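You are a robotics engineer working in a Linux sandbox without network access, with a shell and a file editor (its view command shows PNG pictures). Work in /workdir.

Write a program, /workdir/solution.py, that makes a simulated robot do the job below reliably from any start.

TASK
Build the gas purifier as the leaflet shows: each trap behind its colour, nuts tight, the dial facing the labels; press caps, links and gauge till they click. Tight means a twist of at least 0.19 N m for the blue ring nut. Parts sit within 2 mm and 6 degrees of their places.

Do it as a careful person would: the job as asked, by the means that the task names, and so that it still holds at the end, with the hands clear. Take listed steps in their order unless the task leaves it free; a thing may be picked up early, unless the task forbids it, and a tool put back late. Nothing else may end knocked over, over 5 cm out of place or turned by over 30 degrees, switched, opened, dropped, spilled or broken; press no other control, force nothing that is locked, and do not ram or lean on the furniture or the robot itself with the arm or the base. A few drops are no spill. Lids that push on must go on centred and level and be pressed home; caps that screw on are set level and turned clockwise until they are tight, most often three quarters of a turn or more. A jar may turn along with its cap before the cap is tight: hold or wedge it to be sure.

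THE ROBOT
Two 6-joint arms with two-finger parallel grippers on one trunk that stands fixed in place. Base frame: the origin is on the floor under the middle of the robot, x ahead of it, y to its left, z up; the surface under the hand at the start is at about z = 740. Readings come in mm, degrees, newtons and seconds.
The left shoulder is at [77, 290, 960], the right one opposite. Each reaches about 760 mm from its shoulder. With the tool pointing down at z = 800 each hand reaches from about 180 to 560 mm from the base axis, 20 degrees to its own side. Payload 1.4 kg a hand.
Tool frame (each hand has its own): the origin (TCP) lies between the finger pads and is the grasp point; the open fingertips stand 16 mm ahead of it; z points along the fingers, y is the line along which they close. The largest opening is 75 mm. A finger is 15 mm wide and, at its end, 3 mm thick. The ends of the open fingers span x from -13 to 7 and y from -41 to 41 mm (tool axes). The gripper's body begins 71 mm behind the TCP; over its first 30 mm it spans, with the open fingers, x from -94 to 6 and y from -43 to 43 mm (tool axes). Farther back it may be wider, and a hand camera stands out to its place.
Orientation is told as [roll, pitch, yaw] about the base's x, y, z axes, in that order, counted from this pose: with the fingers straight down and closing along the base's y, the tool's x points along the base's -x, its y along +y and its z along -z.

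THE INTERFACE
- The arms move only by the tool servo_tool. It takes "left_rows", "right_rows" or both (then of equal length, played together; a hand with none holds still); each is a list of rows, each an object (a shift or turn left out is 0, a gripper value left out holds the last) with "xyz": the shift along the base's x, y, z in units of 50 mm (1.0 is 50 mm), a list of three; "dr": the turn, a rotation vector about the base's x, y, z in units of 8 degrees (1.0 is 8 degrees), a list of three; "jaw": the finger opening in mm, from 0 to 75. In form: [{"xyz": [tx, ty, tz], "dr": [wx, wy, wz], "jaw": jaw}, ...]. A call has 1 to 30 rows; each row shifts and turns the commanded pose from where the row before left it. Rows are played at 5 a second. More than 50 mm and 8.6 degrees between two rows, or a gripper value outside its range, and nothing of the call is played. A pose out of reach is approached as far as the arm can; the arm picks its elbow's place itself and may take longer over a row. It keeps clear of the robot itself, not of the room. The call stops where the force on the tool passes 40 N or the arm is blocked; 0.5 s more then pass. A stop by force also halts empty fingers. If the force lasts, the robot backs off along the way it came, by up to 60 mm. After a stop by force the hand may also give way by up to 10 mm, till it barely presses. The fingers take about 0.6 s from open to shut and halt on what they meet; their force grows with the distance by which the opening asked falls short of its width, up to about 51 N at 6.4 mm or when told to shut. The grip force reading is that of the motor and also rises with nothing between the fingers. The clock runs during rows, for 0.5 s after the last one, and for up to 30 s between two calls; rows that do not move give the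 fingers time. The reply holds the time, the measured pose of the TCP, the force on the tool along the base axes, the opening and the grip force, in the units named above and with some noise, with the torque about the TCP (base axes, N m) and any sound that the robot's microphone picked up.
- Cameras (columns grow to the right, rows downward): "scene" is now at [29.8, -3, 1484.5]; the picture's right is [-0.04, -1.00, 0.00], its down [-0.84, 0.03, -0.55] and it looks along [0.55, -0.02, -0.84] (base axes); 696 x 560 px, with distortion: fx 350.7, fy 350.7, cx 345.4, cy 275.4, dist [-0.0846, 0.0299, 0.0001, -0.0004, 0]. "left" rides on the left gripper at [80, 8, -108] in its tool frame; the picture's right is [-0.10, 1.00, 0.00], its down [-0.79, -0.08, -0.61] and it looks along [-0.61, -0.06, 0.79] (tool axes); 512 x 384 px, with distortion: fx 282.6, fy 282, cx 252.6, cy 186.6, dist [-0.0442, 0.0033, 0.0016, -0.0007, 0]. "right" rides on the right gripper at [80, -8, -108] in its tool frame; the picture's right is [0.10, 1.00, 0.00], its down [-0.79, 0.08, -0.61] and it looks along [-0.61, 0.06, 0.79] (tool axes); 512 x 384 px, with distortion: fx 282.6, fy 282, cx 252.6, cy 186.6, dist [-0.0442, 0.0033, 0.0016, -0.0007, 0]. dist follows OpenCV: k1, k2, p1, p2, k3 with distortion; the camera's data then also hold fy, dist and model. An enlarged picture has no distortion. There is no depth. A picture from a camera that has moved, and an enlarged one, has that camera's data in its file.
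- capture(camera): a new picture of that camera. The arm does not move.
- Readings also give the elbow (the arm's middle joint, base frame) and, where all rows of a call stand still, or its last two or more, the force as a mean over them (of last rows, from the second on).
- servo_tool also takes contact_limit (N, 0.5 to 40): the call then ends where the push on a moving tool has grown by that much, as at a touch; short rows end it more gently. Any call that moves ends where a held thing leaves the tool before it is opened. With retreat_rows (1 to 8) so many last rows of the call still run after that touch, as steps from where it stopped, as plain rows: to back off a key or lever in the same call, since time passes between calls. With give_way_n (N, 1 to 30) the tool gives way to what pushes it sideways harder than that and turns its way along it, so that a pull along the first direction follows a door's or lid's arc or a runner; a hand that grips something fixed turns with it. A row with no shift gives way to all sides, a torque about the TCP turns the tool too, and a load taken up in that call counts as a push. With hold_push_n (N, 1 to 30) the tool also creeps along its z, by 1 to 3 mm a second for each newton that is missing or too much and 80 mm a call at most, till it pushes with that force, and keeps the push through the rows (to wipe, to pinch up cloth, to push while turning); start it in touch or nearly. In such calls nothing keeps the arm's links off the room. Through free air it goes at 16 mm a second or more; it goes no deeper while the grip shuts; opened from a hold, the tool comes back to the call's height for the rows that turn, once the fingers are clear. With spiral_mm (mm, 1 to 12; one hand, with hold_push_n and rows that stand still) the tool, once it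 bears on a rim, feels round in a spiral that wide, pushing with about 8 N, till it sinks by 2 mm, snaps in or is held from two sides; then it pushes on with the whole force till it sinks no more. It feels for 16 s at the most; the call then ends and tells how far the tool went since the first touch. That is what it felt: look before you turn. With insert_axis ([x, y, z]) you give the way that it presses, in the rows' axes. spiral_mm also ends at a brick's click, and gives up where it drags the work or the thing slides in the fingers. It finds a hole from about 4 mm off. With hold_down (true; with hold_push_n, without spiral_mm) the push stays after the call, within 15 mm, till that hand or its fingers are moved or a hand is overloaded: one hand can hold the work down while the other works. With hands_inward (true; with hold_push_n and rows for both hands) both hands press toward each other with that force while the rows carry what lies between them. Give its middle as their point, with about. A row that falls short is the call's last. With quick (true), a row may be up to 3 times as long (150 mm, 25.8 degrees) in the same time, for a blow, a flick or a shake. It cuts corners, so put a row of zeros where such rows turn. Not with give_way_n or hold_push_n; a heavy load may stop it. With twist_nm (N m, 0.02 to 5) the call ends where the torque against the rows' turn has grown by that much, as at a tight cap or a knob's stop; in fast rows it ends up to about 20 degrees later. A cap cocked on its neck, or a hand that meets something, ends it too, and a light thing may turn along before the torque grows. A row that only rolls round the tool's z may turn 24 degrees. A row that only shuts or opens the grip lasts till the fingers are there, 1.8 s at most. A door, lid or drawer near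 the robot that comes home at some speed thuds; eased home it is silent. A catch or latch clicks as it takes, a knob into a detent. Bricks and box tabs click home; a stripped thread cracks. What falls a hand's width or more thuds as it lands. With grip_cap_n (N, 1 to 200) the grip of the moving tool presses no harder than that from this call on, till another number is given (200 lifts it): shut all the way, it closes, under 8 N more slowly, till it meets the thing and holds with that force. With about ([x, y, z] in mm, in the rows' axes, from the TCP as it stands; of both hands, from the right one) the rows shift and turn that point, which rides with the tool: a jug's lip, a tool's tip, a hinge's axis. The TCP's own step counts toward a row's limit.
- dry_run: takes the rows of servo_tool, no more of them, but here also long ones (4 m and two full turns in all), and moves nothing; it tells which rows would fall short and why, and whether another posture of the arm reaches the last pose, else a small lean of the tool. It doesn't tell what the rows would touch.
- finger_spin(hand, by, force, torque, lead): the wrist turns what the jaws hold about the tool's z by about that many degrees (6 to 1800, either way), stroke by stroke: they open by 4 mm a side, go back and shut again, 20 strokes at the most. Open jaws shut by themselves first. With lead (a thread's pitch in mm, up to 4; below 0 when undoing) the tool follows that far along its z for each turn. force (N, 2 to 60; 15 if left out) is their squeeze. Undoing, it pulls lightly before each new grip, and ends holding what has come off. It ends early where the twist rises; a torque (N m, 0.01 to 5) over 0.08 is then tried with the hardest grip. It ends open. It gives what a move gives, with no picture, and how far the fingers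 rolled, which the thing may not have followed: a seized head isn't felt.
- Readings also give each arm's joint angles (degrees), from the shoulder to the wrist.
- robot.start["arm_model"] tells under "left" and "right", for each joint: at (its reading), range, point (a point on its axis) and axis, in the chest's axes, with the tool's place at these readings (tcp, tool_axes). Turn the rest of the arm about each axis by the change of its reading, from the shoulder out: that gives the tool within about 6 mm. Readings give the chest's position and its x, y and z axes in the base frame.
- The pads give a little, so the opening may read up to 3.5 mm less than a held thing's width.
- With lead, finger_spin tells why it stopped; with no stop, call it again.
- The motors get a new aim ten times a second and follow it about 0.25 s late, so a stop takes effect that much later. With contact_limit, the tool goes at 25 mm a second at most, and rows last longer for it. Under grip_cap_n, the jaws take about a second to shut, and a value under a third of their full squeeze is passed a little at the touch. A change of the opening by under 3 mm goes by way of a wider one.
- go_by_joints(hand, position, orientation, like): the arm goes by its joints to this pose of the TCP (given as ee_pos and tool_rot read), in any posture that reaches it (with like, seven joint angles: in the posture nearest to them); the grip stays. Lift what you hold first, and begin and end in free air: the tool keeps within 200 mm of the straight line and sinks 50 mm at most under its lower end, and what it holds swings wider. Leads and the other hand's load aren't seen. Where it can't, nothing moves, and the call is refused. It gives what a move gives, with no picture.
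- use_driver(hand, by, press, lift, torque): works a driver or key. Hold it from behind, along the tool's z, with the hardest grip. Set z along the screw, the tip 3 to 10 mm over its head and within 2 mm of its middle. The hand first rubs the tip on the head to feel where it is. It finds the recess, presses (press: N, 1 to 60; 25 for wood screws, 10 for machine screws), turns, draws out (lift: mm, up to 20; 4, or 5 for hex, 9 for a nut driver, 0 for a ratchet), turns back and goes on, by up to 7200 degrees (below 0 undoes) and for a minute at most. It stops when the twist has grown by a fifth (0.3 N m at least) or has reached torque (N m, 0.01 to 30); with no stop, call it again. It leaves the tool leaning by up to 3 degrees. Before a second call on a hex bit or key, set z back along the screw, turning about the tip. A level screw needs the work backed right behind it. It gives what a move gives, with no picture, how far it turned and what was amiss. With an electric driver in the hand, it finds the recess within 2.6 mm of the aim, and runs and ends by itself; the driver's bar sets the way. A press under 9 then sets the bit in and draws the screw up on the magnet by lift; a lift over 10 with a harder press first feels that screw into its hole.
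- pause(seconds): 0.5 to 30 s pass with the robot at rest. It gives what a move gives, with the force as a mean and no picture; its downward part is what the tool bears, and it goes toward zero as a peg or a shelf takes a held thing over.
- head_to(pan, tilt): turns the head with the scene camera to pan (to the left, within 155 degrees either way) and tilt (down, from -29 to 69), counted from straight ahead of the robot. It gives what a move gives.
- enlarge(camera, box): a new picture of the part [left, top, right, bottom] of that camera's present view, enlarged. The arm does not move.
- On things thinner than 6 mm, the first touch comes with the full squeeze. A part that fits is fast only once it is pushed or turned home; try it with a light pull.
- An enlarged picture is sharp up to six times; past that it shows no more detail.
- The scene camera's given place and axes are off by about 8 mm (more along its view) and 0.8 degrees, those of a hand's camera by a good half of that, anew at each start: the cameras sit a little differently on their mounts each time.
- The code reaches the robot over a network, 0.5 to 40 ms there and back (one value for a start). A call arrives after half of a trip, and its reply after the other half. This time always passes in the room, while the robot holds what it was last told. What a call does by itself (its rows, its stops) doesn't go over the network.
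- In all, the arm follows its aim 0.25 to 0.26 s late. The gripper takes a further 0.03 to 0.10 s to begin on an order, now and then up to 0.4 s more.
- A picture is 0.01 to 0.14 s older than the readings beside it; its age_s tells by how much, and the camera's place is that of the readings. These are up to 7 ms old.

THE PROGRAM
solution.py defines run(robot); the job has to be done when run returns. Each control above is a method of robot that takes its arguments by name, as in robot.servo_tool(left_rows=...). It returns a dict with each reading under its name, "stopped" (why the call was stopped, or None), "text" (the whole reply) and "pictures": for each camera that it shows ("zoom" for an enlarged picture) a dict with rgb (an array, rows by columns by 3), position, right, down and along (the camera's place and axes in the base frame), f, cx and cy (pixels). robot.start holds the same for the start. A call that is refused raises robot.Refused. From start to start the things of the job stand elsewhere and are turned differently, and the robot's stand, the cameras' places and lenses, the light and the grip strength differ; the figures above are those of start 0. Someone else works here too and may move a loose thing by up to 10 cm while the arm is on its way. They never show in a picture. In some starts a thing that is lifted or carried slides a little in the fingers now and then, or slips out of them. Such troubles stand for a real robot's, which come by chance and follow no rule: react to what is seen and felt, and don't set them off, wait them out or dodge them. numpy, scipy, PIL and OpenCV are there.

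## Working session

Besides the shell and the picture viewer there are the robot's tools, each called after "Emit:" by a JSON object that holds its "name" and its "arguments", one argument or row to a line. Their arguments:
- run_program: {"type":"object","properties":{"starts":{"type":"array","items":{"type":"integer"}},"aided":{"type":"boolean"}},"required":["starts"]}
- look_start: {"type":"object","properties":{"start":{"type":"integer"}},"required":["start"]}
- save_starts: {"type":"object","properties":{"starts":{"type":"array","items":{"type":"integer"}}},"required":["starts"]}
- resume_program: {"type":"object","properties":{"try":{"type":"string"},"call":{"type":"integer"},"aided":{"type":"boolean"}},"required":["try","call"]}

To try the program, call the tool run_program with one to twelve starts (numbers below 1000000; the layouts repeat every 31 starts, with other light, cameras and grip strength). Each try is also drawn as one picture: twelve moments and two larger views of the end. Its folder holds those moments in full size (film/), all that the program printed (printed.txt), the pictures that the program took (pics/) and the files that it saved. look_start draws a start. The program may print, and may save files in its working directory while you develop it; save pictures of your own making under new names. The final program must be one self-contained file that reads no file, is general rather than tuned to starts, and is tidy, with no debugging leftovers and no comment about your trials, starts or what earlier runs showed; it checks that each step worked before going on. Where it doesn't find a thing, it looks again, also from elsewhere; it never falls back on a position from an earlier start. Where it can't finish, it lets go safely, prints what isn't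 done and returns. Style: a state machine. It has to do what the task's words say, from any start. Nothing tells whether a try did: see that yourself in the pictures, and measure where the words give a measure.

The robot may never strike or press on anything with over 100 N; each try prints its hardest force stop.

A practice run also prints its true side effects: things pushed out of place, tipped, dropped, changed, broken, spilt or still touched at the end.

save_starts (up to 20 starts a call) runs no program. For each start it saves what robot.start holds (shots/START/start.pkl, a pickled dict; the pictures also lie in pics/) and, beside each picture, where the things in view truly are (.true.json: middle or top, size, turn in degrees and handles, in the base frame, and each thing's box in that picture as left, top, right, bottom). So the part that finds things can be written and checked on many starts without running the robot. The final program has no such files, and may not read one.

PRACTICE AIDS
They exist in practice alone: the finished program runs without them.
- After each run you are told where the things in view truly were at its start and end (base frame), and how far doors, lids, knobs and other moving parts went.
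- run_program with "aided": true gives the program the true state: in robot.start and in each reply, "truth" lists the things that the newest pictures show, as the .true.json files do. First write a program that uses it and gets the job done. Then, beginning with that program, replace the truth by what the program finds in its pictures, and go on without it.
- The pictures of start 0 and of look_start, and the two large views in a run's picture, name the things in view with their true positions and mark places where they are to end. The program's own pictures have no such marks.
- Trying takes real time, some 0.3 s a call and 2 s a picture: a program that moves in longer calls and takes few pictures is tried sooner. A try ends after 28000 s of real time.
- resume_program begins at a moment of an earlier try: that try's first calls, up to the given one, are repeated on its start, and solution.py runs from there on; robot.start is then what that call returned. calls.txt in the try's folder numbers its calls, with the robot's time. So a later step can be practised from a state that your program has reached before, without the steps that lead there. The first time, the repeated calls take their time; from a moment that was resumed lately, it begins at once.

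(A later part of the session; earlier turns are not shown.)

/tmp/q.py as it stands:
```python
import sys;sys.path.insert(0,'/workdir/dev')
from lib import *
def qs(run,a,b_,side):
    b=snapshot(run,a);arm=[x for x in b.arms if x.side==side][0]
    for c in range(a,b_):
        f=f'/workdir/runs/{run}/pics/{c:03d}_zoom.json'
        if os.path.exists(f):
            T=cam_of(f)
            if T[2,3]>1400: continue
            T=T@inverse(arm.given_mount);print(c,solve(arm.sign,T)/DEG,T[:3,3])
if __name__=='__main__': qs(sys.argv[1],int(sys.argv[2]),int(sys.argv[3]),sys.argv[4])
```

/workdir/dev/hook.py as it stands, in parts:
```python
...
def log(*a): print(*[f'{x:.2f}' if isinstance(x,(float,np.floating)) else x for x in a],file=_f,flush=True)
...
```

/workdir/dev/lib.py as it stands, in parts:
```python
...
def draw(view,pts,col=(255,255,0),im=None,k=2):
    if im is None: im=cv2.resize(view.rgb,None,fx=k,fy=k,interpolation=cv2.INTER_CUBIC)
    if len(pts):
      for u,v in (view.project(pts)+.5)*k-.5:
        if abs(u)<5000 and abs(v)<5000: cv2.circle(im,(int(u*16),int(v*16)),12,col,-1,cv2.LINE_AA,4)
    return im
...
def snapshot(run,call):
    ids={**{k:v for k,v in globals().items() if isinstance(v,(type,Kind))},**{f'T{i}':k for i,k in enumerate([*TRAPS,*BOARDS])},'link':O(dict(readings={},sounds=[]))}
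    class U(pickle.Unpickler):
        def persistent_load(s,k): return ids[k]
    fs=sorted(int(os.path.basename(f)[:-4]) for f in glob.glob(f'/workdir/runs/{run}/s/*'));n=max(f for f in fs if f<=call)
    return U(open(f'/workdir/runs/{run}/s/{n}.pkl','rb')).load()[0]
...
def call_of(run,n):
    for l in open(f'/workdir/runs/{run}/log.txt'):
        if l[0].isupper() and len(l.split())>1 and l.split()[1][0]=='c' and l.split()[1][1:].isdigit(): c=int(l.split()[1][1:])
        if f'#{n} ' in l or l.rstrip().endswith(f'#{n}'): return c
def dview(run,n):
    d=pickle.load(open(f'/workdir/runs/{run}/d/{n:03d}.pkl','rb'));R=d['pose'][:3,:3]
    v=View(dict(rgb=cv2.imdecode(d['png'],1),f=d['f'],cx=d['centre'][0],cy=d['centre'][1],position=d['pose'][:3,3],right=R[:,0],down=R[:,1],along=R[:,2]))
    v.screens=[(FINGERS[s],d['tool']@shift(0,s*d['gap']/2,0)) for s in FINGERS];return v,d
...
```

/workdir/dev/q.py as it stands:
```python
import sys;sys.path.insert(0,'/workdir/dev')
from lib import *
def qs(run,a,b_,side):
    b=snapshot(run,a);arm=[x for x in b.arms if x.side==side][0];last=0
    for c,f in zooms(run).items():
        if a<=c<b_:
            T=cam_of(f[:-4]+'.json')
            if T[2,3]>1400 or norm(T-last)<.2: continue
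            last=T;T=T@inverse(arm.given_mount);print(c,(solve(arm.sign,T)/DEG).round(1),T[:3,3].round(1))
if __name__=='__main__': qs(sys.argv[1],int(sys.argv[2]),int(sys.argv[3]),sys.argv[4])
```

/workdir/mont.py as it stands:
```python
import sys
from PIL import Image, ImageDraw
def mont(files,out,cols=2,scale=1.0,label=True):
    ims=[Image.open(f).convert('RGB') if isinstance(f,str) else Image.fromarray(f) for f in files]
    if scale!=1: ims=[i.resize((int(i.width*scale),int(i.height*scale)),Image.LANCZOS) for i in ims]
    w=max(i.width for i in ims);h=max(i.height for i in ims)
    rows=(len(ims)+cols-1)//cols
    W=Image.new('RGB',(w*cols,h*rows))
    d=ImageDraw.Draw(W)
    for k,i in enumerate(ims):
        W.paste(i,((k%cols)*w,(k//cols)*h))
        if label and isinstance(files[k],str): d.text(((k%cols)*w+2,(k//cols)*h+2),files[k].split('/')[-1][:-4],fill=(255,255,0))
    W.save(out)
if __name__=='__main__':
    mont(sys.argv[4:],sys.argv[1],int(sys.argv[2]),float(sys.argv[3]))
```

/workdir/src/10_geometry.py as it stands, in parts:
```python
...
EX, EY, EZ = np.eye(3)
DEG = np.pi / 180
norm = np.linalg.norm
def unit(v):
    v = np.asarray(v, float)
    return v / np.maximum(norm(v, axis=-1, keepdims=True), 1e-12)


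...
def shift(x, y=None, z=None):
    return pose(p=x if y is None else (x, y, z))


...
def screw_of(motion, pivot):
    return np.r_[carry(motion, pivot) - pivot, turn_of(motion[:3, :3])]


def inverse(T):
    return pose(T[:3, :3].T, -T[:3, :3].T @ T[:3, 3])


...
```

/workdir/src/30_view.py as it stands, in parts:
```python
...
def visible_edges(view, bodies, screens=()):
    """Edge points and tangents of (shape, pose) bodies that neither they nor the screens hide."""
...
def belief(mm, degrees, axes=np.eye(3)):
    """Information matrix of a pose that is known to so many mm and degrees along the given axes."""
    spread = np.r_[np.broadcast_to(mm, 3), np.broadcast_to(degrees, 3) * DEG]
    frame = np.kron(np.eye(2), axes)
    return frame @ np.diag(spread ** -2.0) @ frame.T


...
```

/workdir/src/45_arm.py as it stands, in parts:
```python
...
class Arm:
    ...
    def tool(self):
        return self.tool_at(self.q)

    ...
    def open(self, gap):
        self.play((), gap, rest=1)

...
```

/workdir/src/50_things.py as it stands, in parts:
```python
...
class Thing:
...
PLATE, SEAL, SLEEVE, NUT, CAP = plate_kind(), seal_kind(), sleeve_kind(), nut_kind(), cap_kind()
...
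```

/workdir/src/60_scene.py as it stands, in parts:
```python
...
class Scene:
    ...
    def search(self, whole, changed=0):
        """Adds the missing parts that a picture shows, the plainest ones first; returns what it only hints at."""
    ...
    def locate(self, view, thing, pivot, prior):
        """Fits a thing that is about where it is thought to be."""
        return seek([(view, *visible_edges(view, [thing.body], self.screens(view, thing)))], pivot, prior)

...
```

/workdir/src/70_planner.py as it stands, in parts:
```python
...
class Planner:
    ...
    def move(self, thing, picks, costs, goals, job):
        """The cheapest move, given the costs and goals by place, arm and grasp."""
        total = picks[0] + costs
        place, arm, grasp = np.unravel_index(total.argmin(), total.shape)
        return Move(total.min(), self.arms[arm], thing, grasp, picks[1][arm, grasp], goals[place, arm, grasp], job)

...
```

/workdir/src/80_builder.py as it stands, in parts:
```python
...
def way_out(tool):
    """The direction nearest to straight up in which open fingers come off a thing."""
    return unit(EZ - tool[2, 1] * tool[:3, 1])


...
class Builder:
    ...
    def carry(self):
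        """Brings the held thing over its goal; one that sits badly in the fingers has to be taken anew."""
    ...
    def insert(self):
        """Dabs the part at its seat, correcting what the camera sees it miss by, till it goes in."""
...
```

```bash
cd /workdir && W=140 ./R 041_start128 1540 1720 6 | grep -v "reconsider\|gap [0-9]\|approach 0\|STOP"; echo;  W=140 ./R 041_start146 1790 1900 6 | grep -v "reconsider\|gap [0-9]\|approach 0\|STOP"; grep -h -A3 "^PRESS" runs/041_start{151,128}/log.txt | grep "^[A-Z]* c" | tr '\n' ' '
```

```text
SET_DOWN c1543
 miss [-1.8 -0.1 5][-0.7 0.4 -0.1] #210 0.66/198 F [-0.6 -0.1 -0.3] 
 miss [-0.1 -1 0.3][-0.2 0.1 -0.2] #211 0.65/198 F [-0.1 1 2.5] 
MOVE link right cost11.7 g16 [400 -176 748] p29>49 seat [483 35 762] 
 see_load #216 0.64/219 [-0.1 0.2 0.7][-0 -8.8 -0.3] 
INSERT c1577
 miss [-5.3 -1.4 11.4][-0.4 5.1 0.6] #217 0.68/206 F [0 -0.1 0.1] 
 miss [0.5 0 1.2][-0.1 2.6 0.2] #218 0.70/172 F [0.4 0.5 3.1] 
PRESS c1583
 ! heard: snap
 ! heard: pop
 r [1.9 1.1 1.6][0 2.3 0.2] 44.10 [-0.7 -0.9 0.5]
SETBACK RELEASE the link has popped out gap44.1
MOVE link right cost10.6 g16 [484 35 783] p29>49 seat [482 35 762] 
 see_load #220 0.65/215 [0.3 0 0.3][0.2 -7.3 -0] 
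INSERT c1600
 miss [-2.9 -0.4 12.2][-0.2 0.5 0.2] #221 0.65/206 F [0.4 0.4 -0.4] 
 miss [1.2 0.2 2.5][0.3 2.8 -0] #222 0.73/172 F [1.5 1.2 2.3] 
PRESS c1606
SETBACK PRESS stopped in row 4 (right hand): the arm was blocked; the commanded pose is n gap44.1
MOVE link right cost11.0 g16 [485 35 785] p29>48 table [380 -0 740] 
 see_load #224 0.66/215 [-0 -0 0.2][0.3 -3.5 -0.2] 
SET_DOWN c1629
 miss [-3.8 -1.5 4.3][-0.8 0.5 0.2] #225 0.66/206 F [-0.8 0.2 0.1] 
 miss [-0.1 -2.4 0.9][-0.5 0.7 -0.3] #226 0.64/206 F [-0.1 0.9 0] 
 miss [-1.5 -0.5 1.1][-0.5 0.5 -0.2] #227 0.65/206 F [-0.5 0 -0.5] 
 plate 0.63 -link(0.02) +link[394 15 747]/102(0.43) #228
MOVE link left cost14.0 g2 [394 15 747] p12>12 table [505 455 745] 
 see_load #232 0.67/204 [0.7 0.2 -0.2][0.1 3.7 0.2] 
SET_DOWN c1666
 miss [-2.2 -0.3 5][0 0.5 -0.2] #233 0.65/200 F [-1.1 0.7 -0.2] 
 miss [0.2 0.7 1.7][0.3 0.3 -0.2] #234 0.65/200 F [-0.8 1.2 2.5] 
MOVE link left cost11.0 g15 [505 436 749] p34>44 seat [482 35 762] 
 see_load #239 0.69/216 [0.9 0.2 0.7][-0 -6.7 -0.1] 
INSERT c1700
 miss [-3 2.2 11.6][0.4 0.5 -0] #240 0.66/207 F [0.5 0.1 -0.5] 
 miss [0.6 0.2 6.8][-0.2 2.7 0.2] #241 0.72/180 F [0.7 0.3 2.3] 
 miss [-1.5 -1.5 8.9][0 1.6 0] #242 0.75/184 F [-0.5 -0.3 5.3] 
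 miss [-0.1 0.2 6.8][0.3 0.5 0.3] #243 0.76/180 F [1.5 -0.8 1.9] 
 miss [-2.9 -0.9 9][-0 0.7 -0.1] #244 0.73/184 F [0.4 0.8 4.5] 
 miss [0.3 0.3 1.3][0.2 0.8 0.1] #245 0.71/172 F [1.5 -0.2 2] 
PRESS c1718
 ! heard: snap
 r [1.8 0.6 1.6][0.1 0.5 0.2] 43.90 [-2.1 1.4 1.6]
 r [1.5 0.3 1.6][0.1 0.5 0.2] 75.10 [1.2 0.1 0]
 r [0.9 2.1 12.9][0.1 0.7 0.3] 75.10 [0.7 0.3 -0.5]
 r [0.9 2.1 12.9][0.1 0.7 0.3] 75.10 [0.7 0.3 -0.5]
 r [0.4 3.5 40.6][0.1 0.6 0.4] 75.10 [-1.7 0.1 -0.1]

MOVE link left cost12.0 g15 [505 428 748] p34>44 seat [384 57 762] 
 see_load #253 0.67/219 [-0.2 0.3 0.7][0.4 -7.2 0.5] 
INSERT c1816
 miss [-2.7 -0.2 12.7][0.1 0.5 -0.2] #254 0.64/207 F [0.3 0.9 0.2] 
 miss [0.2 -1.1 2.5][2.7 0.1 -0.1] #255 0.75/172 F [1.4 -2 1.6] 
PRESS c1822
SETBACK PRESS the link does not click gap44.1
MOVE link left cost10.8 g15 [384 55 784] p35>44 table [480 220 748] 
 see_load #257 0.67/216 [0.2 0 0.1][0.4 -3.9 -0] 
SET_DOWN c1845
 miss [-3.7 -0.3 5.2][0.3 0.7 0.1] #258 0.70/206 F [0.6 0.3 0.1] 
 miss [-2.4 1.6 0.7][2.8 3.9 0] #259 0.74/206 F [0.4 0.5 0.1] 
 miss [-0.1 -1 1][1.9 2.5 0] #260 0.74/207 F [0 0.3 0] 
 miss [-0.2 -0.1 1.6][-0.1 0.9 0.2] #261 0.67/207 F [0.4 0.2 -0.2] 
MOVE link left cost2.7 g90 [480 219 768] p20>20 seat [384 57 762] 
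 see_load #266 0.67/113 [0.3 0.2 -2][7 -2 -0] 
INSERT c1885
 miss [-1.3 0.2 14.1][0.1 0.3 -0] #267 0.71/90 F [0.6 -0.5 -1.4] 
 ! heard: snap
 r [0.4 1.1 1][0.6 -0 -0.1] 5.30 [0 -0.1 -0.1]
 r [0.4 1.4 0.8][0.6 -0 -0.1] 36.10 [-0.9 0.5 0.6]
 r [0.8 4.8 12.1][0.7 0.2 -0.3] 36.10 [-0.7 -1 -1]
 r [0.8 4.8 12.1][0.7 0.2 -0.3] 36.10 [-0.7 -1 -1]
 r [0.4 4.7 39.1][0.7 0.2 -0.2] 36.10 [-0.8 0.2 -1.2]
 #269 check 0.66/150 [0 0.2 0.2][-0.3 0.9 -0.3]
PRESS c1511 t1734 RECOVER c1518 t1743 PRESS c1537 t1766 RECOVER c1544 t1776 PRESS c1638 t1892 RELEASE c1639 t1893 PRESS c1707 t1967 RECOVER c1715 t1978 PRESS c1825 t2110 RECOVER c1832 t2120 PRESS c1895 t2183 RELEASE c1896 t2185 PRESS c1511 t1592 RELEASE c1512 t1593 PRESS c1583 t1669 RELEASE c1584 t1670 PRESS c1606 t1693 RECOVER c1614 t1704 PRESS c1718 t1822 RELEASE c1719 t1824 
```

```bash
cd /workdir && W=140 ./R 041_start129 1545 1740 5 | grep -v "reconsider\|gap [0-9]\|approach 0\|STOP"; echo;  W=140 ./R 041_start146 1100 1260 6 | grep -v "reconsider\|gap [0-9]\|approach 0\|STOP"; python3 dev/q.py 041_start146 1120 1140 right;  python3 dev/q.py 041_start129 1565 1600 right
```

```text
RAKE c1545
 plate 0.63 -gauge(0.01) +gauge[706 -343 752]/90(0.48) #187
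MOVE gauge right cost18.8 g51 [706 -343 752] p42>55 table [360 -260 740] 
 see_load #191 0.89/109 [3.6 0 -0.7][-0 0.3 -0] 
 #192 absorb 0.37/70 [1.4 1.3 2.6][0.7 -0.2 -0.4]
SET_DOWN c1573
 #194 absorb 0.39/66 [0.3 -0.6 -0.1][0 0 -0.2]
 miss [-0.7 -0.7 13.9][-0.3 0.4 0.7] #193 0.81/117 F [-2.4 0.4 4.5] 
 miss [0.2 0.1 14.6][0.4 1.1 -0] #195 0.82/117 F [-1.6 0.3 8.8] 
SETBACK SET_DOWN the gauge does not get to its place gap39.0
MOVE gauge right cost15.7 g51 [361 -260 786] p42>55 table [360 -140 740] 
 see_load #197 0.84/118 [-0 0 0.1][-0 -0 0] 
SET_DOWN c1594
 miss [-1.5 -1.7 6.8][-0.7 0.1 0.3] #198 0.84/117 F [-2.4 -0.4 2.1] 
 miss [-1.7 0.5 6.9][-0.4 1 0.1] #199 0.84/117 F [-1.7 -0.6 5.5] 
 miss [-2 0.6 6.8][-0.4 1.1 0.3] #200 0.84/117 F [-2.6 1.3 4.8] 
 miss [-1.2 -0 7.5][-0.1 1.6 0] #201 0.84/117 F [-2.3 0.6 5.9] 
 miss [-1.1 -0.7 7.6][-0.3 2 -0.1] #202 0.84/117 F [-2.4 0.1 6.5] 
SETBACK SET_DOWN the gauge does not get down to the table gap39.0
MOVE gauge right cost16.4 g51 [361 -140 778] p42>55 table [360 -340 740] 
 see_load #207 0.87/117 [0 -0 -0][0 0 -0] 
SET_DOWN c1633
 miss [-2.1 -1.4 5.5][-0.3 0.7 0.1] #208 0.85/118 F [-0.5 1.1 2.4] 
 miss [-1 -0.1 5.1][-0.4 0.6 0.5] #209 0.85/119 F [-1.5 0.7 5.3] 
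 miss [1.5 -0.6 6.1][0 0.1 0] #210 0.84/119 F [-1.1 -0.5 7.2] 
 miss [-0.6 0.3 6.4][0.6 0.7 -0.1] #211 0.84/119 F [-1.8 0.9 7.8] 
 miss [1.1 0.2 6.4][0.2 0.2 -0.3] #212 0.85/119 F [-1.7 -0.4 8.9] 
SETBACK SET_DOWN the gauge does not get down to the table gap39.0
MOVE gauge right cost17.1 g51 [358 -340 778] p42>55 table [440 -180 748] 
 see_load #217 0.86/119 [-0.1 0.2 0.2][-4.1 -0.1 -4.4] 
SET_DOWN c1672
 miss [-0.7 0.3 5.7][-0.8 -0 0.7] #218 0.86/117 F [-0.8 -0.8 0.6] 
 miss [-0.3 -1.7 4.3][-0.6 0 0.5] #219 0.85/117 F [-2 0.3 1.9] 
 miss [0.4 -1.2 4.3][-0.8 0.1 0.5] #220 0.85/117 F [-1.8 0 1.9] 
 miss [-1.1 0.2 4.7][-0.6 0.4 0.4] #221 0.86/117 F [-2 1.2 3.4] 
 miss [-0.1 0.5 5.4][-0.3 1.2 -0] #222 0.86/117 F [-2.7 -0.5 3.6] 
SETBACK SET_DOWN the gauge does not get down to the table gap39.0
MOVE gauge right cost18.0 g51 [440 -180 785] p42>55 table [440 -340 748] 
 see_load #227 0.86/118 [0.1 -0 -0.1][0 0 -0] 
SET_DOWN c1711
 miss [-0.6 -0 4.6][-0.5 0.2 0.4] #228 0.87/118 F [-0.1 0.9 -0.1] 
 miss [-0.9 -0.9 1][-0.7 0.6 0.3] #229 0.87/118 F [-0.4 0.4 -0.2] 
 miss [-1.1 -0.5 1.1][-0.5 0.6 0.5] #230 0.88/118 F [-0.5 0.2 0.4] 
 plate 0.63 -gauge(0.01) +gauge[434 -378 758]/104(0.44) #231
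MOVE gauge right cost8.7 g163 [434 -378 758] p17>0 table [462 -282 759] 

MOVE nut right cost3.4 g10 [338 -221 757] p8>8 seat [341 2 772] 
 see_load #140 0.52/226 [0 0.3 -0.1][0 -0.6 -0.1] true[-1.3 -0.2 0.7]0
INSERT c1122
 miss [-1.6 1 84.3][0.2 -0.1 0.4] #141 0.51/230 F [-0.2 0.1 -0.6] true[-2.3 1.1 0.7]1
 miss [0.8 0.8 81.2][0.7 0.8 0.2] #142 0.53/231 F [0.9 0.7 5.3] true[-0.9 1.3 0.8]1
 miss [0.1 3.1 80.9][1.2 -0 0.5] #143 0.52/230 F [0 1.1 5.6] true[-1 1.1 0.1]1
 miss [-0.3 -1.1 81.2][1 -0.3 0.2] #144 0.51/220 F [0.6 0.7 6.2] true[-0.7 1.3 0.8]0
 miss [1.1 2 81.1][1.4 -0.4 0.2] #145 0.52/230 F [1.3 1.5 4.7] true[-0.9 2.3 -0.1]1
 miss [-0.3 -1.1 81.4][1 -0.4 0.4] #146 0.51/222 F [0 0.8 6] true[-0.6 2.3 0.6]0
SETBACK INSERT the right arm is held back gap54.5
MOVE nut right cost5.1 g10 [342 1 855] p8>8 seat [341 2 772] 
 see_load #160 0.56/250 [0 0 -0.1][-0.1 -0.3 0] true[2.5 -0.6 0.5]1
SETBACK CARRY the nut sits badly in the fingers gap54.5
MOVE nut right cost5.0 g10 [342 1 883] p8>8 table [260 -100 740] 
 see_load #162 0.58/250 [-0.2 0 0.5][-0.1 -0 0] true[-1.7 3.4 1.7]1
SET_DOWN c1208
 miss [-2.2 0.5 5.6][-0.3 0 0.6] #163 0.54/249 F [-0.1 -0.5 0.8] true[-1.2 -0.1 1.4]1
 miss [0.9 -1.6 -0.9][-0.2 0.1 0.3] #164 0.54/249 F [-0.3 -0.1 3.3] true[-1.4 0 0.9]1
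MOVE nut left cost3.4 g10 [261 -102 749] p8>8 seat [341 2 772] 
 see_load #169 0.54/228 [0.1 0.2 -0.1][-0.1 -0.5 0.1] true[-2.6 0.7 1.9]1
INSERT c1242
 miss [0 2.2 84.1][0.4 0.7 -0.1] #170 0.52/231 F [1.3 0.4 -0.1] true[-0.1 0.8 0.9]1
 miss [-1.1 -0.9 73.7][0 0.5 -0.1] #171 0.54/210 F [0.4 0 0.2] true[-1 1 0.3]1
 #173 check 0.60/192 [0.7 -0 0.1][-0.4 -0.5 0]
1121 [ 45.3  35.9 -14.4  61.1   0.2  16. ] [342.4   3.1 896.6]
1124 [ 45.5  37.2 -12.6  58.5   0.3  16.1] [341.1   4.4 879.2]
1127 [ 44.9  37.6 -12.3  57.5   1.   16. ] [344.4   4.5 875.4]
1130 [ 45.1  37.1 -11.4  56.3   1.   16. ] [344.    6.7 875.3]
1133 [ 45.   36.4 -10.4  56.    0.4  16.2] [343.3   2.8 875.1]
1136 [ 45.1  36.9 -11.2  56.    0.6  16.3] [345.1   5.9 875.2]
1139 [ 45.   36.6 -10.8  56.3   0.5  16. ] [343.9   3.1 875.3]
1565 [ -7.3  70.7 -48.3  24.7  19.9 -26.6] [ 710.7 -345.3  809.5]
1572 [-18.1  53.5   7.   67.3  33.   69.8] [ 361.6 -266.8  791.7]
1575 [-17.9  55.4   6.4  66.7  33.9  69.7] [ 362.4 -264.4  784. ]
1578 [-18.2  56.    5.8  67.5  34.6  69.8] [ 363.4 -264.4  784.8]
1593 [ 1.7 47.1 18.2 48.  45.8 91.2] [ 363.9 -141.   796.3]
1596 [ 2.1 49.7 18.6 46.4 45.6 91.3] [ 356.6 -139.3  780.8]
1599 [ 2.4 50.2 18.  47.  46.2 91.8] [ 357.4 -137.2  780.8]
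```

```bash
cd /workdir && W=120 ./R 041_start146 1120 1195 30 | grep -v "reconsider\|gap [0-9]\|approach 0\|STOP" | tail -17; ./V 041_start146 3 420 141 150 158 159 160 170
```

```text
 miss [-0.3 -1.1 81.4][1 -0.4 0.4] #146 0.51/222 F [0 0.8 6] true[-0.6 2.3 0.6]0
 miss [0.3 0.3 81.4][1 -0.5 0.1] #147 0.51/224 F [1.2 0.5 7.2] true[-0.2 1.8 0.6]0
 miss [-0.2 -0.2 80.4][1.2 -1 -0.1] #148 0.53/224 F [-0.2 0.8 6.6] true[-0.6 2.5 1.6]1
 miss [-0.6 -0.6 80.3][1.1 -1 0.1] #149 0.53/218 F [1.4 0.6 6.8] true[-0.2 1.8 1.7]1
 miss [-1 -0.9 80][1.7 -1.5 0.1] #150 0.53/216 F [0.1 -0.3 6.6] true[-0.7 2.2 2]1
 miss [-0 0.2 79.8][0.8 -0.7 0.2] #151 0.54/221 F [0.6 2.4 7.1] true[0.2 1.9 2.2]0
 miss [0.6 0.4 79.4][1.2 -0.5 0.2] #152 0.54/221 F [1.3 1.2 8] true[-0.5 2.7 2.6]0
 miss [0.8 1.2 78.7][0.8 -0.9 0.5] #153 0.56/219 F [0.5 0.1 5.4] true[-0.6 1.9 3.3]1
 miss [12.2 9.2 89.3][5.9 -8.5 -0.2] #154 0.51/225 F [1.7 0.8 6.6] true[0.3 1.5 1.8]8
 miss [-8.1 -5.5 93.1][1.2 -2.1 0.2] #155 0.52/234 F [0.8 0.7 10.8] true[0.4 1.8 2.9]1
 miss [-1.3 -1.3 91.4][4.5 -5.6 0.2] #156 0.56/242 F [1.9 0.8 10.6] true[0.1 2 2.7]6
 miss [-2.7 -2.6 81.4][-0.3 -0.2 0.6] #157 0.55/240 F [2.7 2.1 3.3] true[-0.3 1.7 0.6]1
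 miss [0.8 -1.3 74][-0.1 -0.2 0.2] #158 0.53/235 F [2 3 0.4] true[0.2 0.3 0]1
SETBACK INSERT the right arm is held back gap54.5
MOVE nut right cost5.1 g10 [342 1 855] p8>8 seat [341 2 772] 
 see_load #160 0.56/250 [0 0 -0.1][-0.1 -0.3 0] true[2.5 -0.6 0.5]1
SETBACK CARRY the nut sits badly in the fingers gap54.5
```

View /tmp/a.jpg

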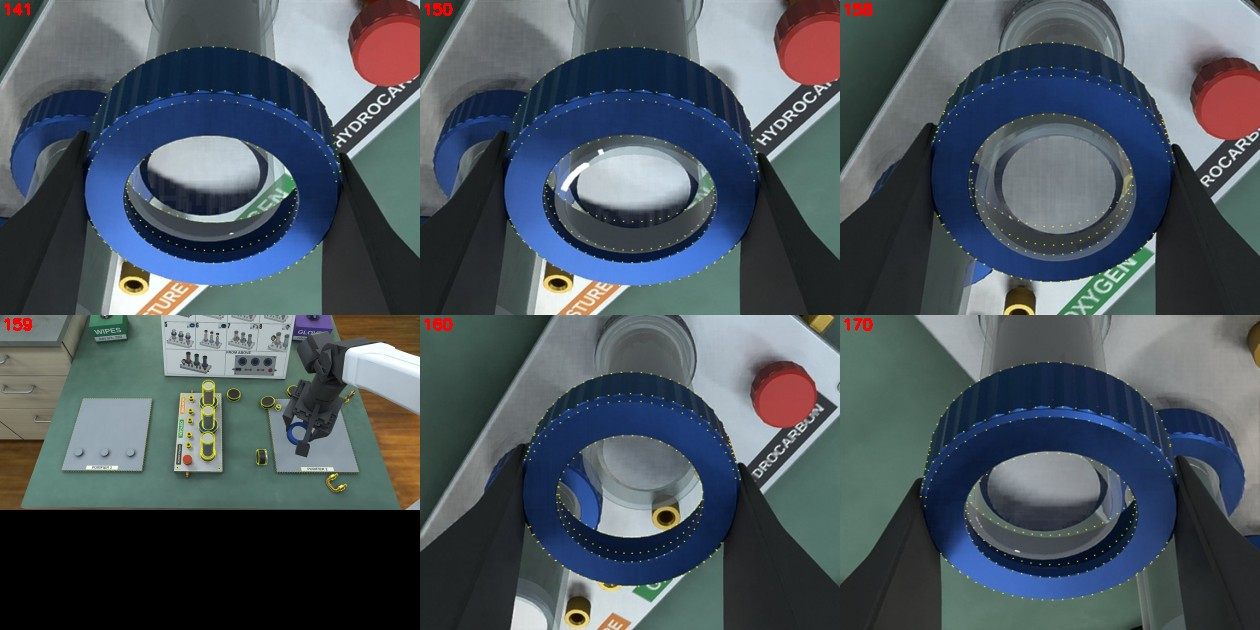

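```bash
cd /workdir && grep -h -A14 "MOVE sleeve" runs/041*/log.txt | awk '/MOVE/{m=$3" "$5} /see_load.*true/&&m{print m,$0; m=""}' | cut -c1-110 | awk '{s=$0; sub(/.*\]/,"",s); if (s+0>=3 || /g[4-8] /) print}'; cd dev; cat > /tmp/t.py <<'E'
import sys;sys.path.insert(0,'/workdir/dev')
from lib import *
run='041_start153';v,d=dview(run,117);b=snapshot(run,call_of(run,117));tool=d['tool'];T0=tool@b.grip
gs=[(T0,(2.5,.5,2.5),(4,4,1.5))]+[(shift(-s*way_out(tool))@T0,(5,.5,6),(4,15,3)) for s in (0,8,16,24)]
for T,mm,dg in gs:
    f=b.scene.locate(v,Thing(SLEEVE,T),carry(tool,9*EZ),belief(mm,dg,tool[:3,:3]));s=screw_of(inverse(tool)@f.motion@T@inverse(b.grip),9*EZ);print(round(f.score,2),f.count,s[:3],s[3:]/DEG)
cv2.imwrite('/tmp/a.jpg',np.hstack([draw(v,visible_edges(v,[(SLEEVE.shape,T)])[0],k=1.2)[...,::-1] for T in(T0,d['T'])]))
E
python3 /tmp/t.py; sed -n '/^def align/,$p' ../src/30_view.py
```

```text
left g5    see_load #78 0.66/319 [0.7 0.3 1. ][-0.4 -0.  -0.1] true[-4.7  3.3 -5.4]2
left g1    see_load #96 0.49/285 [-0.6  0.4  1.4][-3.5  0.1 -0.7] true[-1.7  2.   1.2]93
left g5    see_load #103 0.65/356 [ 0.1  0.4 -0.6][ 0.1 -0.6 -0.4] true[-1.  -0.8 -3.1]2
right g2    see_load #102 0.58/323 [0.7 0.2 0.9][ 0.2  1.2 -0.5] true[1.7 2.9 2. ]92
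right g5    see_load #109 0.72/341 [ 0.4  0.1 -2.3][-1.2  1.7  1. ] true[ 1.  -1.3 -5.3]1
right g6    see_load #80 0.51/357 [-0.6  0.1 -1.3][ 1.  -2.4 -3.3] true[-0.1 -3.8 -3.8]0
left g2    see_load #114 0.44/346 [-3.4 -0.1  2.4][-0.6  1.5  0.3] true[-2.   4.5  0.1]92
left g2    see_load #105 0.44/318 [0.2 0.1 2.3][ 1.6 -0.8 -0. ] true[ 1.2 -2.1  1.2]93
right g6    see_load #112 0.65/325 [2.4 0.3 3.6][ 0.1 -3.5  1.1] true[ 4.   0.5 -1.9]2
left g6    see_load #117 0.59/367 [-1.6 -0.2  1.5][ 1.3 -5.   0.4] true[-3.   1.6 -4.5]1
left g6    see_load #130 0.50/400 [ 0.7  0.8 -2.2][-3.2 -1.8  1.4] true[ 0.3 -0.9 -2.3]3
0.52 389 [-1.61 -0.24  1.5 ] [ 1.33 -4.98  0.41]
0.41 389 [5.62 0.55 2.83] [-2.92  0.21  0.19]
0.28 389 [5.56 1.2  6.05] [-1.91 -4.92 -0.76]
0.55 390 [-10.66  -0.07  20.74] [-0.14 -2.31 -0.55]
0.59 367 [-11.03  -0.09  21.24] [ 0.18 -2.22 -1.05]
def align(sightings, pivot, prior, start=np.eye(4), widths=(6, 3, 1.5, 0.8)):
    """Moves edges (view, points, tangents) rigidly onto the pictures' edges, from coarse to fine."""
    motion, information, met = start, prior, np.zeros(0)
    sightings = [s for s in sightings if len(s[1])]
    if not sightings:
        return Fit(motion, 0.0, 0, prior)
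    for width in widths:
        found = []
        for view, points, tangents in sightings:
            pixels, normals = view.normals(carry(motion, points), tangents @ motion[:3, :3].T)
            found.append((pixels, normals, *view.edges_near(pixels, normals, int(2.5 * width + 1.5))))
        for _ in range(4):
            centre = carry(motion, pivot)
            information = prior.copy()
            pull = -prior @ screw_of(motion, pivot)
            met = []
            for (view, points, _), (pixels, normals, offset, strength) in zip(sightings, found):
                moved = carry(motion, points)
                miss = offset - np.sum((view.project(moved) - pixels) * normals, 1)[:, None]
                likely = strength * np.exp(-0.5 * (miss / width) ** 2)
                total = likely.sum(1)
                error = np.sum(likely * miss, 1) / (total + 1e-9)
                weight = total / (total + 0.25) / (1.5 * width) ** 2
                J = pixel_rates(view, moved, normals, centre)
                information += (J * weight[:, None]).T @ J
                pull += J.T @ (weight * error)
                met.append((strength * np.exp(-0.5 * (miss / max(width, 1.2)) ** 2)).max(1))
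            motion = screw(np.linalg.solve(information, pull), centre) @ motion
    met = np.concatenate(met)
    return Fit(motion, float(met.mean()), len(met), information)


def pixel_rates(view, points, directions, pivot):
    """How fast points move along picture directions under a small shift and turn about the pivot."""
    local = carry(inverse(view.pose), points)
    flat = local[:, :2] / local[:, 2:]
    slope = (np.c_[directions, -np.sum(directions * flat, 1)] * view.f / local[:, 2:]) @ view.pose[:3, :3].T
    return np.c_[slope, np.cross(points - pivot, slope)]


def seek(sightings, pivot, prior, count=3):
    """Like align, but tries every likely place that the prior allows in the first picture."""
    sightings = [s for s in sightings if len(s[1]) > 5]
    if not sightings:
        return Fit(np.eye(4), 0.0, 0, prior)
    view, points, tangents = sightings[0]
    spread = np.linalg.inv(prior)
    middle = pixel_rates(view, np.tile(points.mean(0), (2, 1)), np.eye(2), pivot)
    wander = middle @ spread @ middle.T
    gain = spread @ middle.T @ np.linalg.inv(wander + np.eye(2))
    reach = min(2.8 * np.sqrt(np.linalg.eigvalsh(wander)[-1]), 170)
    root = np.linalg.cholesky(spread - gain @ middle @ spread + 1e-12 * np.eye(6))
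    rates = pixel_rates(view, points, view.normals(points, tangents)[1], pivot)
    _, sizes, ways = np.linalg.svd(rates @ root / np.sqrt(len(points)), full_matrices=False)
    fits = []
    for k in (0,) if sizes[0] < 3 else (0, -1.3, 1.3) if sizes[0] < 8 else (0, -0.9, 0.9, -1.8, 1.8):
        step = k * root @ ways[0]
        start = screw(step, pivot)
        shifts = np.zeros((1, 2)) if reach < 7 else view.best_shifts(
            *view.normals(carry(start, points), tangents @ start[:3, :3].T), reach, count)
        fits += [align(sightings, pivot, prior, screw(step + gain @ s, pivot), (4, 2, 1.2)) for s in shifts]

    def merit(fit):
        step = screw_of(fit.motion, pivot)
        return fit.score - 0.003 * step @ prior @ step

    return align(sightings, pivot, prior, max(fits, key=merit).motion, (1.2, 0.8))
```

View /tmp/a.jpg

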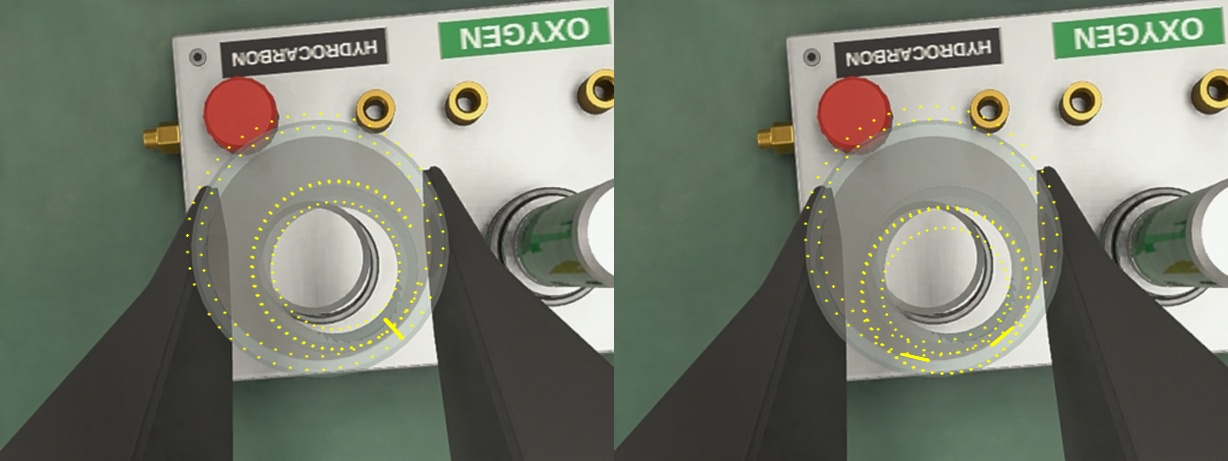

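```bash
cd /workdir/dev; cat > /tmp/t.py <<'E'
import sys;sys.path.insert(0,'/workdir/dev')
from lib import *
import re
for f in sorted(glob.glob('/workdir/runs/041*/log.txt')):
  run=f.split('/')[3];L=open(f).read().splitlines()
  for i,l in enumerate(L):
    if 'see_load #' in l and L[i-1].startswith('CARRY'):
      n=int(re.search(r'#(\d+)',l)[1]);v,d=dview(run,n)
      b=snapshot(run,call_of(run,n));tool=d['tool'];T0=tool@b.grip;K=b.move.thing.kind;ray=unit(carry(T0,K.middle)-v.eye);out=[]
      for s in (0,-4,4):
        T=shift(s*ray)@T0;f=b.scene.locate(v,Thing(K,T),carry(tool,9*EZ),belief((2.5,.5,2.5),(4,4,1.5),tool[:3,:3]));s=screw_of(inverse(tool)@f.motion@T@inverse(b.grip),9*EZ);out.append((f.score,f.count,s))
      k=np.argmax([(o[0]-.2)*o[1] for o in out])
      if norm(out[k][2][:3]-out[0][2][:3])>1.3: print(run[9:],n,K.name,b.move.grasp,*[f'{o[0]:.2f}/{o[1]}{o[2][:3].round(1)}{(o[2][3:]/DEG).round(1)}' for o in(out[0],out[k])],next((x.split('true')[-1] for x in L[i+1:i+5] if 'miss' in x and 'true' in x),''))
E
python3 /tmp/t.py
```

```text
131 187 link 100 0.60/119[ 0.9  0.5 -2.7][ 6.  -1.6 -1.5] 0.60/123[ 1.6  0.4 -4.2][ 6.  -1.4 -1.5] 
146 219 link 57 0.49/159[-0.4  0.9  0.2][-0.9 -0.8 -1.8] 0.56/163[ 0.1  0.8 -1.4][-0.2 -0.3 -0.3] 
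149 80 sleeve 6 0.47/384[-0.6  0.1 -1.3][ 1.  -2.4 -3.3] 0.54/384[ 3.4  0.  -0.3][-1.7 -0.6  2.6] [ 0.2 -1.  -1. ]3
151 90 sleeve 16 0.33/315[-2.2 -0.3 -1.9][-0.3 -4.   0.2] 0.33/318[ 0.1 -0.1 -3.3][-0.6 -0.5  0. ] [-2.5  0.5 -1.4]4
151 288 link 90 0.68/91[ 2.4 -0.2 -1. ][ 2.6 -0.4  0.7] 0.69/95[ 3.1 -0.3 -2.9][ 2.6 -0.6  0.5] 
152 112 sleeve 6 0.52/325[ 0.4 -0.   0.7][ 0.8 -0.7  0.1] 0.58/382[-1.8  0.5  2. ][-0.3 -4.1  2.3] [-0.5  0.2 -1.1]2
152 187 link 97 0.61/109[ 2.4  0.1 -2.6][ 3.9 -1.6 -0.3] 0.62/113[ 2.9 -0.1 -3.8][ 4.  -1.4 -0.3] 
152 195 link 90 0.76/93[ 3.4  0.1 -0.8][ 2.9 -0.6  0.4] 0.78/96[ 4.4  0.  -3.2][ 3.  -0.9  0.1] 
153 130 sleeve 6 0.50/400[ 0.7  0.8 -2.2][-3.2 -1.8  1.4] 0.56/402[-0.3  0.1 -3.9][ 1.1 -0.2 -3.4] [ 0.8  0.4 -0.4]0
```

```bash
cd /workdir && W=130 ./R 041_start151 418 520 7 | grep -v "gap [0-9]\|STOP"; W=130 ./R 041_start145 60 200 2 | grep -v "gap [0-9]\|STOP\|miss"; ./V 041_start151 3 420 80 84 89
```

```text
MOVE sleeve right cost14.1 g2 [469 -224 768] p30>2 table [472 32 761] 
 reconsider [468.9 -223.6 767.7]/92(0.22) [475.5 -222.2 767.4]/92(0.16) #101
 FLIPPED #102
 #103 approach 0.12/373 [-1.5 2.1 0.4][0.1 0.2 6.1]
SETBACK APPROACH the sleeve is not where it was gap51.6
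 plate 0.66 +sleeve[469 -227 767]/92(0.25) #104
MOVE sleeve right cost14.8 g2 [469 -227 767] p30>2 table [472 32 761] 
 reconsider [469.1 -226.5 767.4]/92(0.25) [475.5 -222.3 767.4]/92(0.16) #106
 #107 approach 0.16/381 [3.9 8.5 0.5][0.2 0 -0.9]
SETBACK APPROACH the sleeve is not where it was gap51.6
 plate 0.66 +sleeve[403 234 759]/92(0.24) #108
MOVE sleeve left cost11.8 g20 [403 234 759] p2>2 table [420 285 761] 
 #109 absorb 0.38/1167 [-1.7 5.3 1.5][0.2 0.6 -1.1]
 reconsider [403 234.3 759.2]/92(0.24) [404 234.4 759.6]/92(0.34) #110
MOVE sleeve left cost11.9 g2 [407 234 759] p2>2 table [420 285 761] 
 #112 absorb 0.35/1470 [-1.6 0.5 1.1][-0.2 0.4 0.4]
 #113 approach 0.47/402 [-3.1 0.2 1.6][-0 -0.3 0.9]
 see_load #114 0.44/346 [-3.4 -0.1 2.4][-0.6 1.5 0.3] true[-2 4.5 0.1]92
SET_DOWN c480
 miss [-1.4 2.1 6][-0.2 1 0.5] #115 0.47/295 F [-0.1 0 -0.2] true[0.9 2.5 0.7]93
 miss [-1.8 0.2 0.3][-0.1 0.9 0.1] #116 0.47/297 F [-0.5 0.8 4.1] true[0.6 1.4 0.4]93
MOVE sleeve left cost10.1 g16 [418 240 759] p44>49 seat [636 70 778] 
 reconsider [418.3 240.3 759.2]/92(0.39) [417.8 239.9 759.2]/92(0.42) #119
 #120 approach 0.50/402 [0.6 0.3 -0.3][-1 0 0.3]
 see_load #121 0.46/347 [1.6 0.3 0.2][-0.5 -1.1 0.1] true[-4 -2.2 -1.5]2
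INSERT c512
 miss [0.3 4.1 86.5][0.5 1 0.7] #122 0.51/323 F [-0.5 0.3 0.4] true[-0.1 -0.6 -0.4]2
 miss [-1.1 -1.3 78.5][-0.7 -1.5 0.7] #123 0.56/262 F [0.2 0.4 0.1] true[2.2 -2.1 -0.3]1
MOVE orange trap left cost0.6 g20 [491 183 771] p17>2 table [320 25 758] 
 #18 approach 0.55/243 [0.1 0.2 -0][-1 0 0.1]
SETBACK CARRY stopped in row 9 (left hand): the held thing left the tool; the commanded p gap0.2
 plate 0.77 +orange trap[403 63 757]/92(0.33) #19
MOVE orange trap right cost0.1 g2 [403 63 757] p2>2 table [320 25 758] 
 reconsider [403.3 63.1 756.5]/92(0.33) [403 63.1 756.6]/92(0.35) #21
 #22 approach 0.59/260 [-0 0.7 -1.9][-0.3 -0 0.1]
 see_load #23 0.53/201 [0.2 0 -1.7][-1.2 -1.7 -0.1] true[0.9 -0.2 -1.8]92
SET_DOWN c112
 plate 0.77 -orange trap(0.11) +orange trap[311 -20 757]/91(0.24) #26
MOVE link right cost2.4 g106 [638 -106 761] p32>30 table [520 -320 748] 
 reconsider [638.4 -106.2 760.5]/2(0.51) [637.9 -106.1 760.4]/0(0.50) #28
 #29 approach 0.71/182 [1.9 0.9 -2.7][0.3 0.1 -0]
SETBACK GRASP stopped in row 4 (right hand): the held thing left the tool; the commanded gap0.1
 plate 0.77 +link[624 -87 746]/101(0.30) #30
MOVE link right cost8.4 g65 [624 -87 746] p24>24 table [520 -340 758] 
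 reconsider [623.7 -87.2 746.4]/101(0.30) [623.6 -87.2 746.4]/102(0.30) #32
 #33 approach 0.57/202 [0.5 0 -0.6][0.2 -0.1 -0]
 see_load #34 0.54/206 [3 1 -1.5][3.9 9 -0.5] 
SET_DOWN c169
MOVE nut right cost1.2 g13 [424 -178 757] p31>31 table [660 -260 740] 
 reconsider [424.3 -178 757.1]/0(0.64) [424.2 -177.9 757.2]/0(0.66) #39
 #40 approach 0.68/237 [-0.1 0.1 0.1][0.1 -0 0]
 see_load #41 0.62/206 [0.5 0.1 -0.3][-0.2 -0.3 0.1] true[-1.4 3.7 -1.3]0
```

View /tmp/a.jpg

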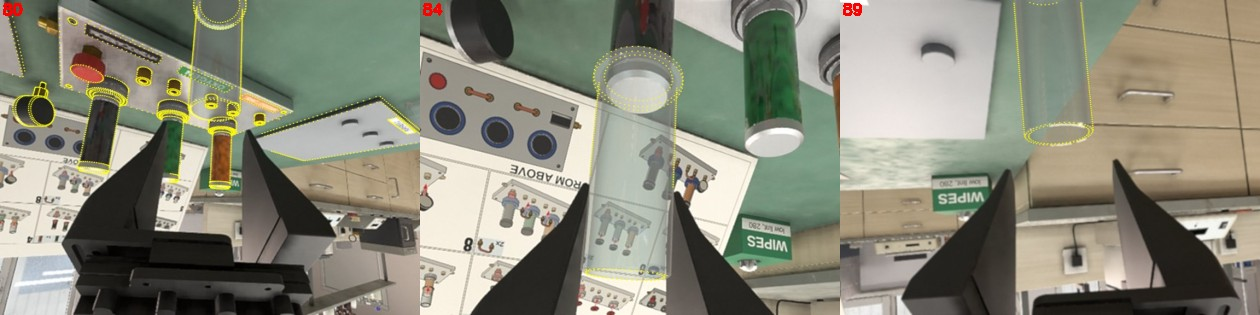

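```bash
cd /workdir; ls; wc -l src/*; cat mk; cat dev/ed.py; ls runs | tail -20
```

```text
L
R
S
V
__pycache__
dev
mk
mont.py
pics
runs
shots
solution.py
src
start0
sv
   100 src/10_geometry.py
   112 src/20_shape.py
   251 src/30_view.py
   128 src/40_kinematics.py
   332 src/45_arm.py
   274 src/50_things.py
    55 src/55_plan.py
   440 src/60_scene.py
   331 src/70_planner.py
   610 src/80_builder.py
  2633 total
#!/bin/sh
# mk [extra python line]: dev build; "mk final": clean build
cd /workdir; if [ "$1" = final ]; then cat src/[0-9]*.py > solution.py; else (cat src/[0-9]*.py dev/hook.py; echo "$1") > solution.py; fi; python3 -m py_compile solution.py
import glob
def sub(p,*pairs):
    p=glob.glob(f'/workdir/src/{p}*')[0] if isinstance(p,int) else p
    s=open(p).read()
    for a,b in zip(pairs[::2],pairs[1::2]):
        if '...8<...' in a:
            x,y=a.split('...8<...');assert s.count(x)==1,(p,x,s.count(x));i=s.index(x);j=s.index(y,i+len(x));s=s[:i]+b+s[j:];continue
        assert s.count(a)==1,(p,a,s.count(a));s=s.replace(a,b)
    open(p,'w').write(s)
040_start111
040_start117
040_start84
040_start89
040_start91
040_start93
040_start95
040_start99
041_start128
041_start129
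041_start131
041_start135
041_start137
041_start145
041_start146
041_start149
041_start151
041_start152
041_start153
041_start154
```

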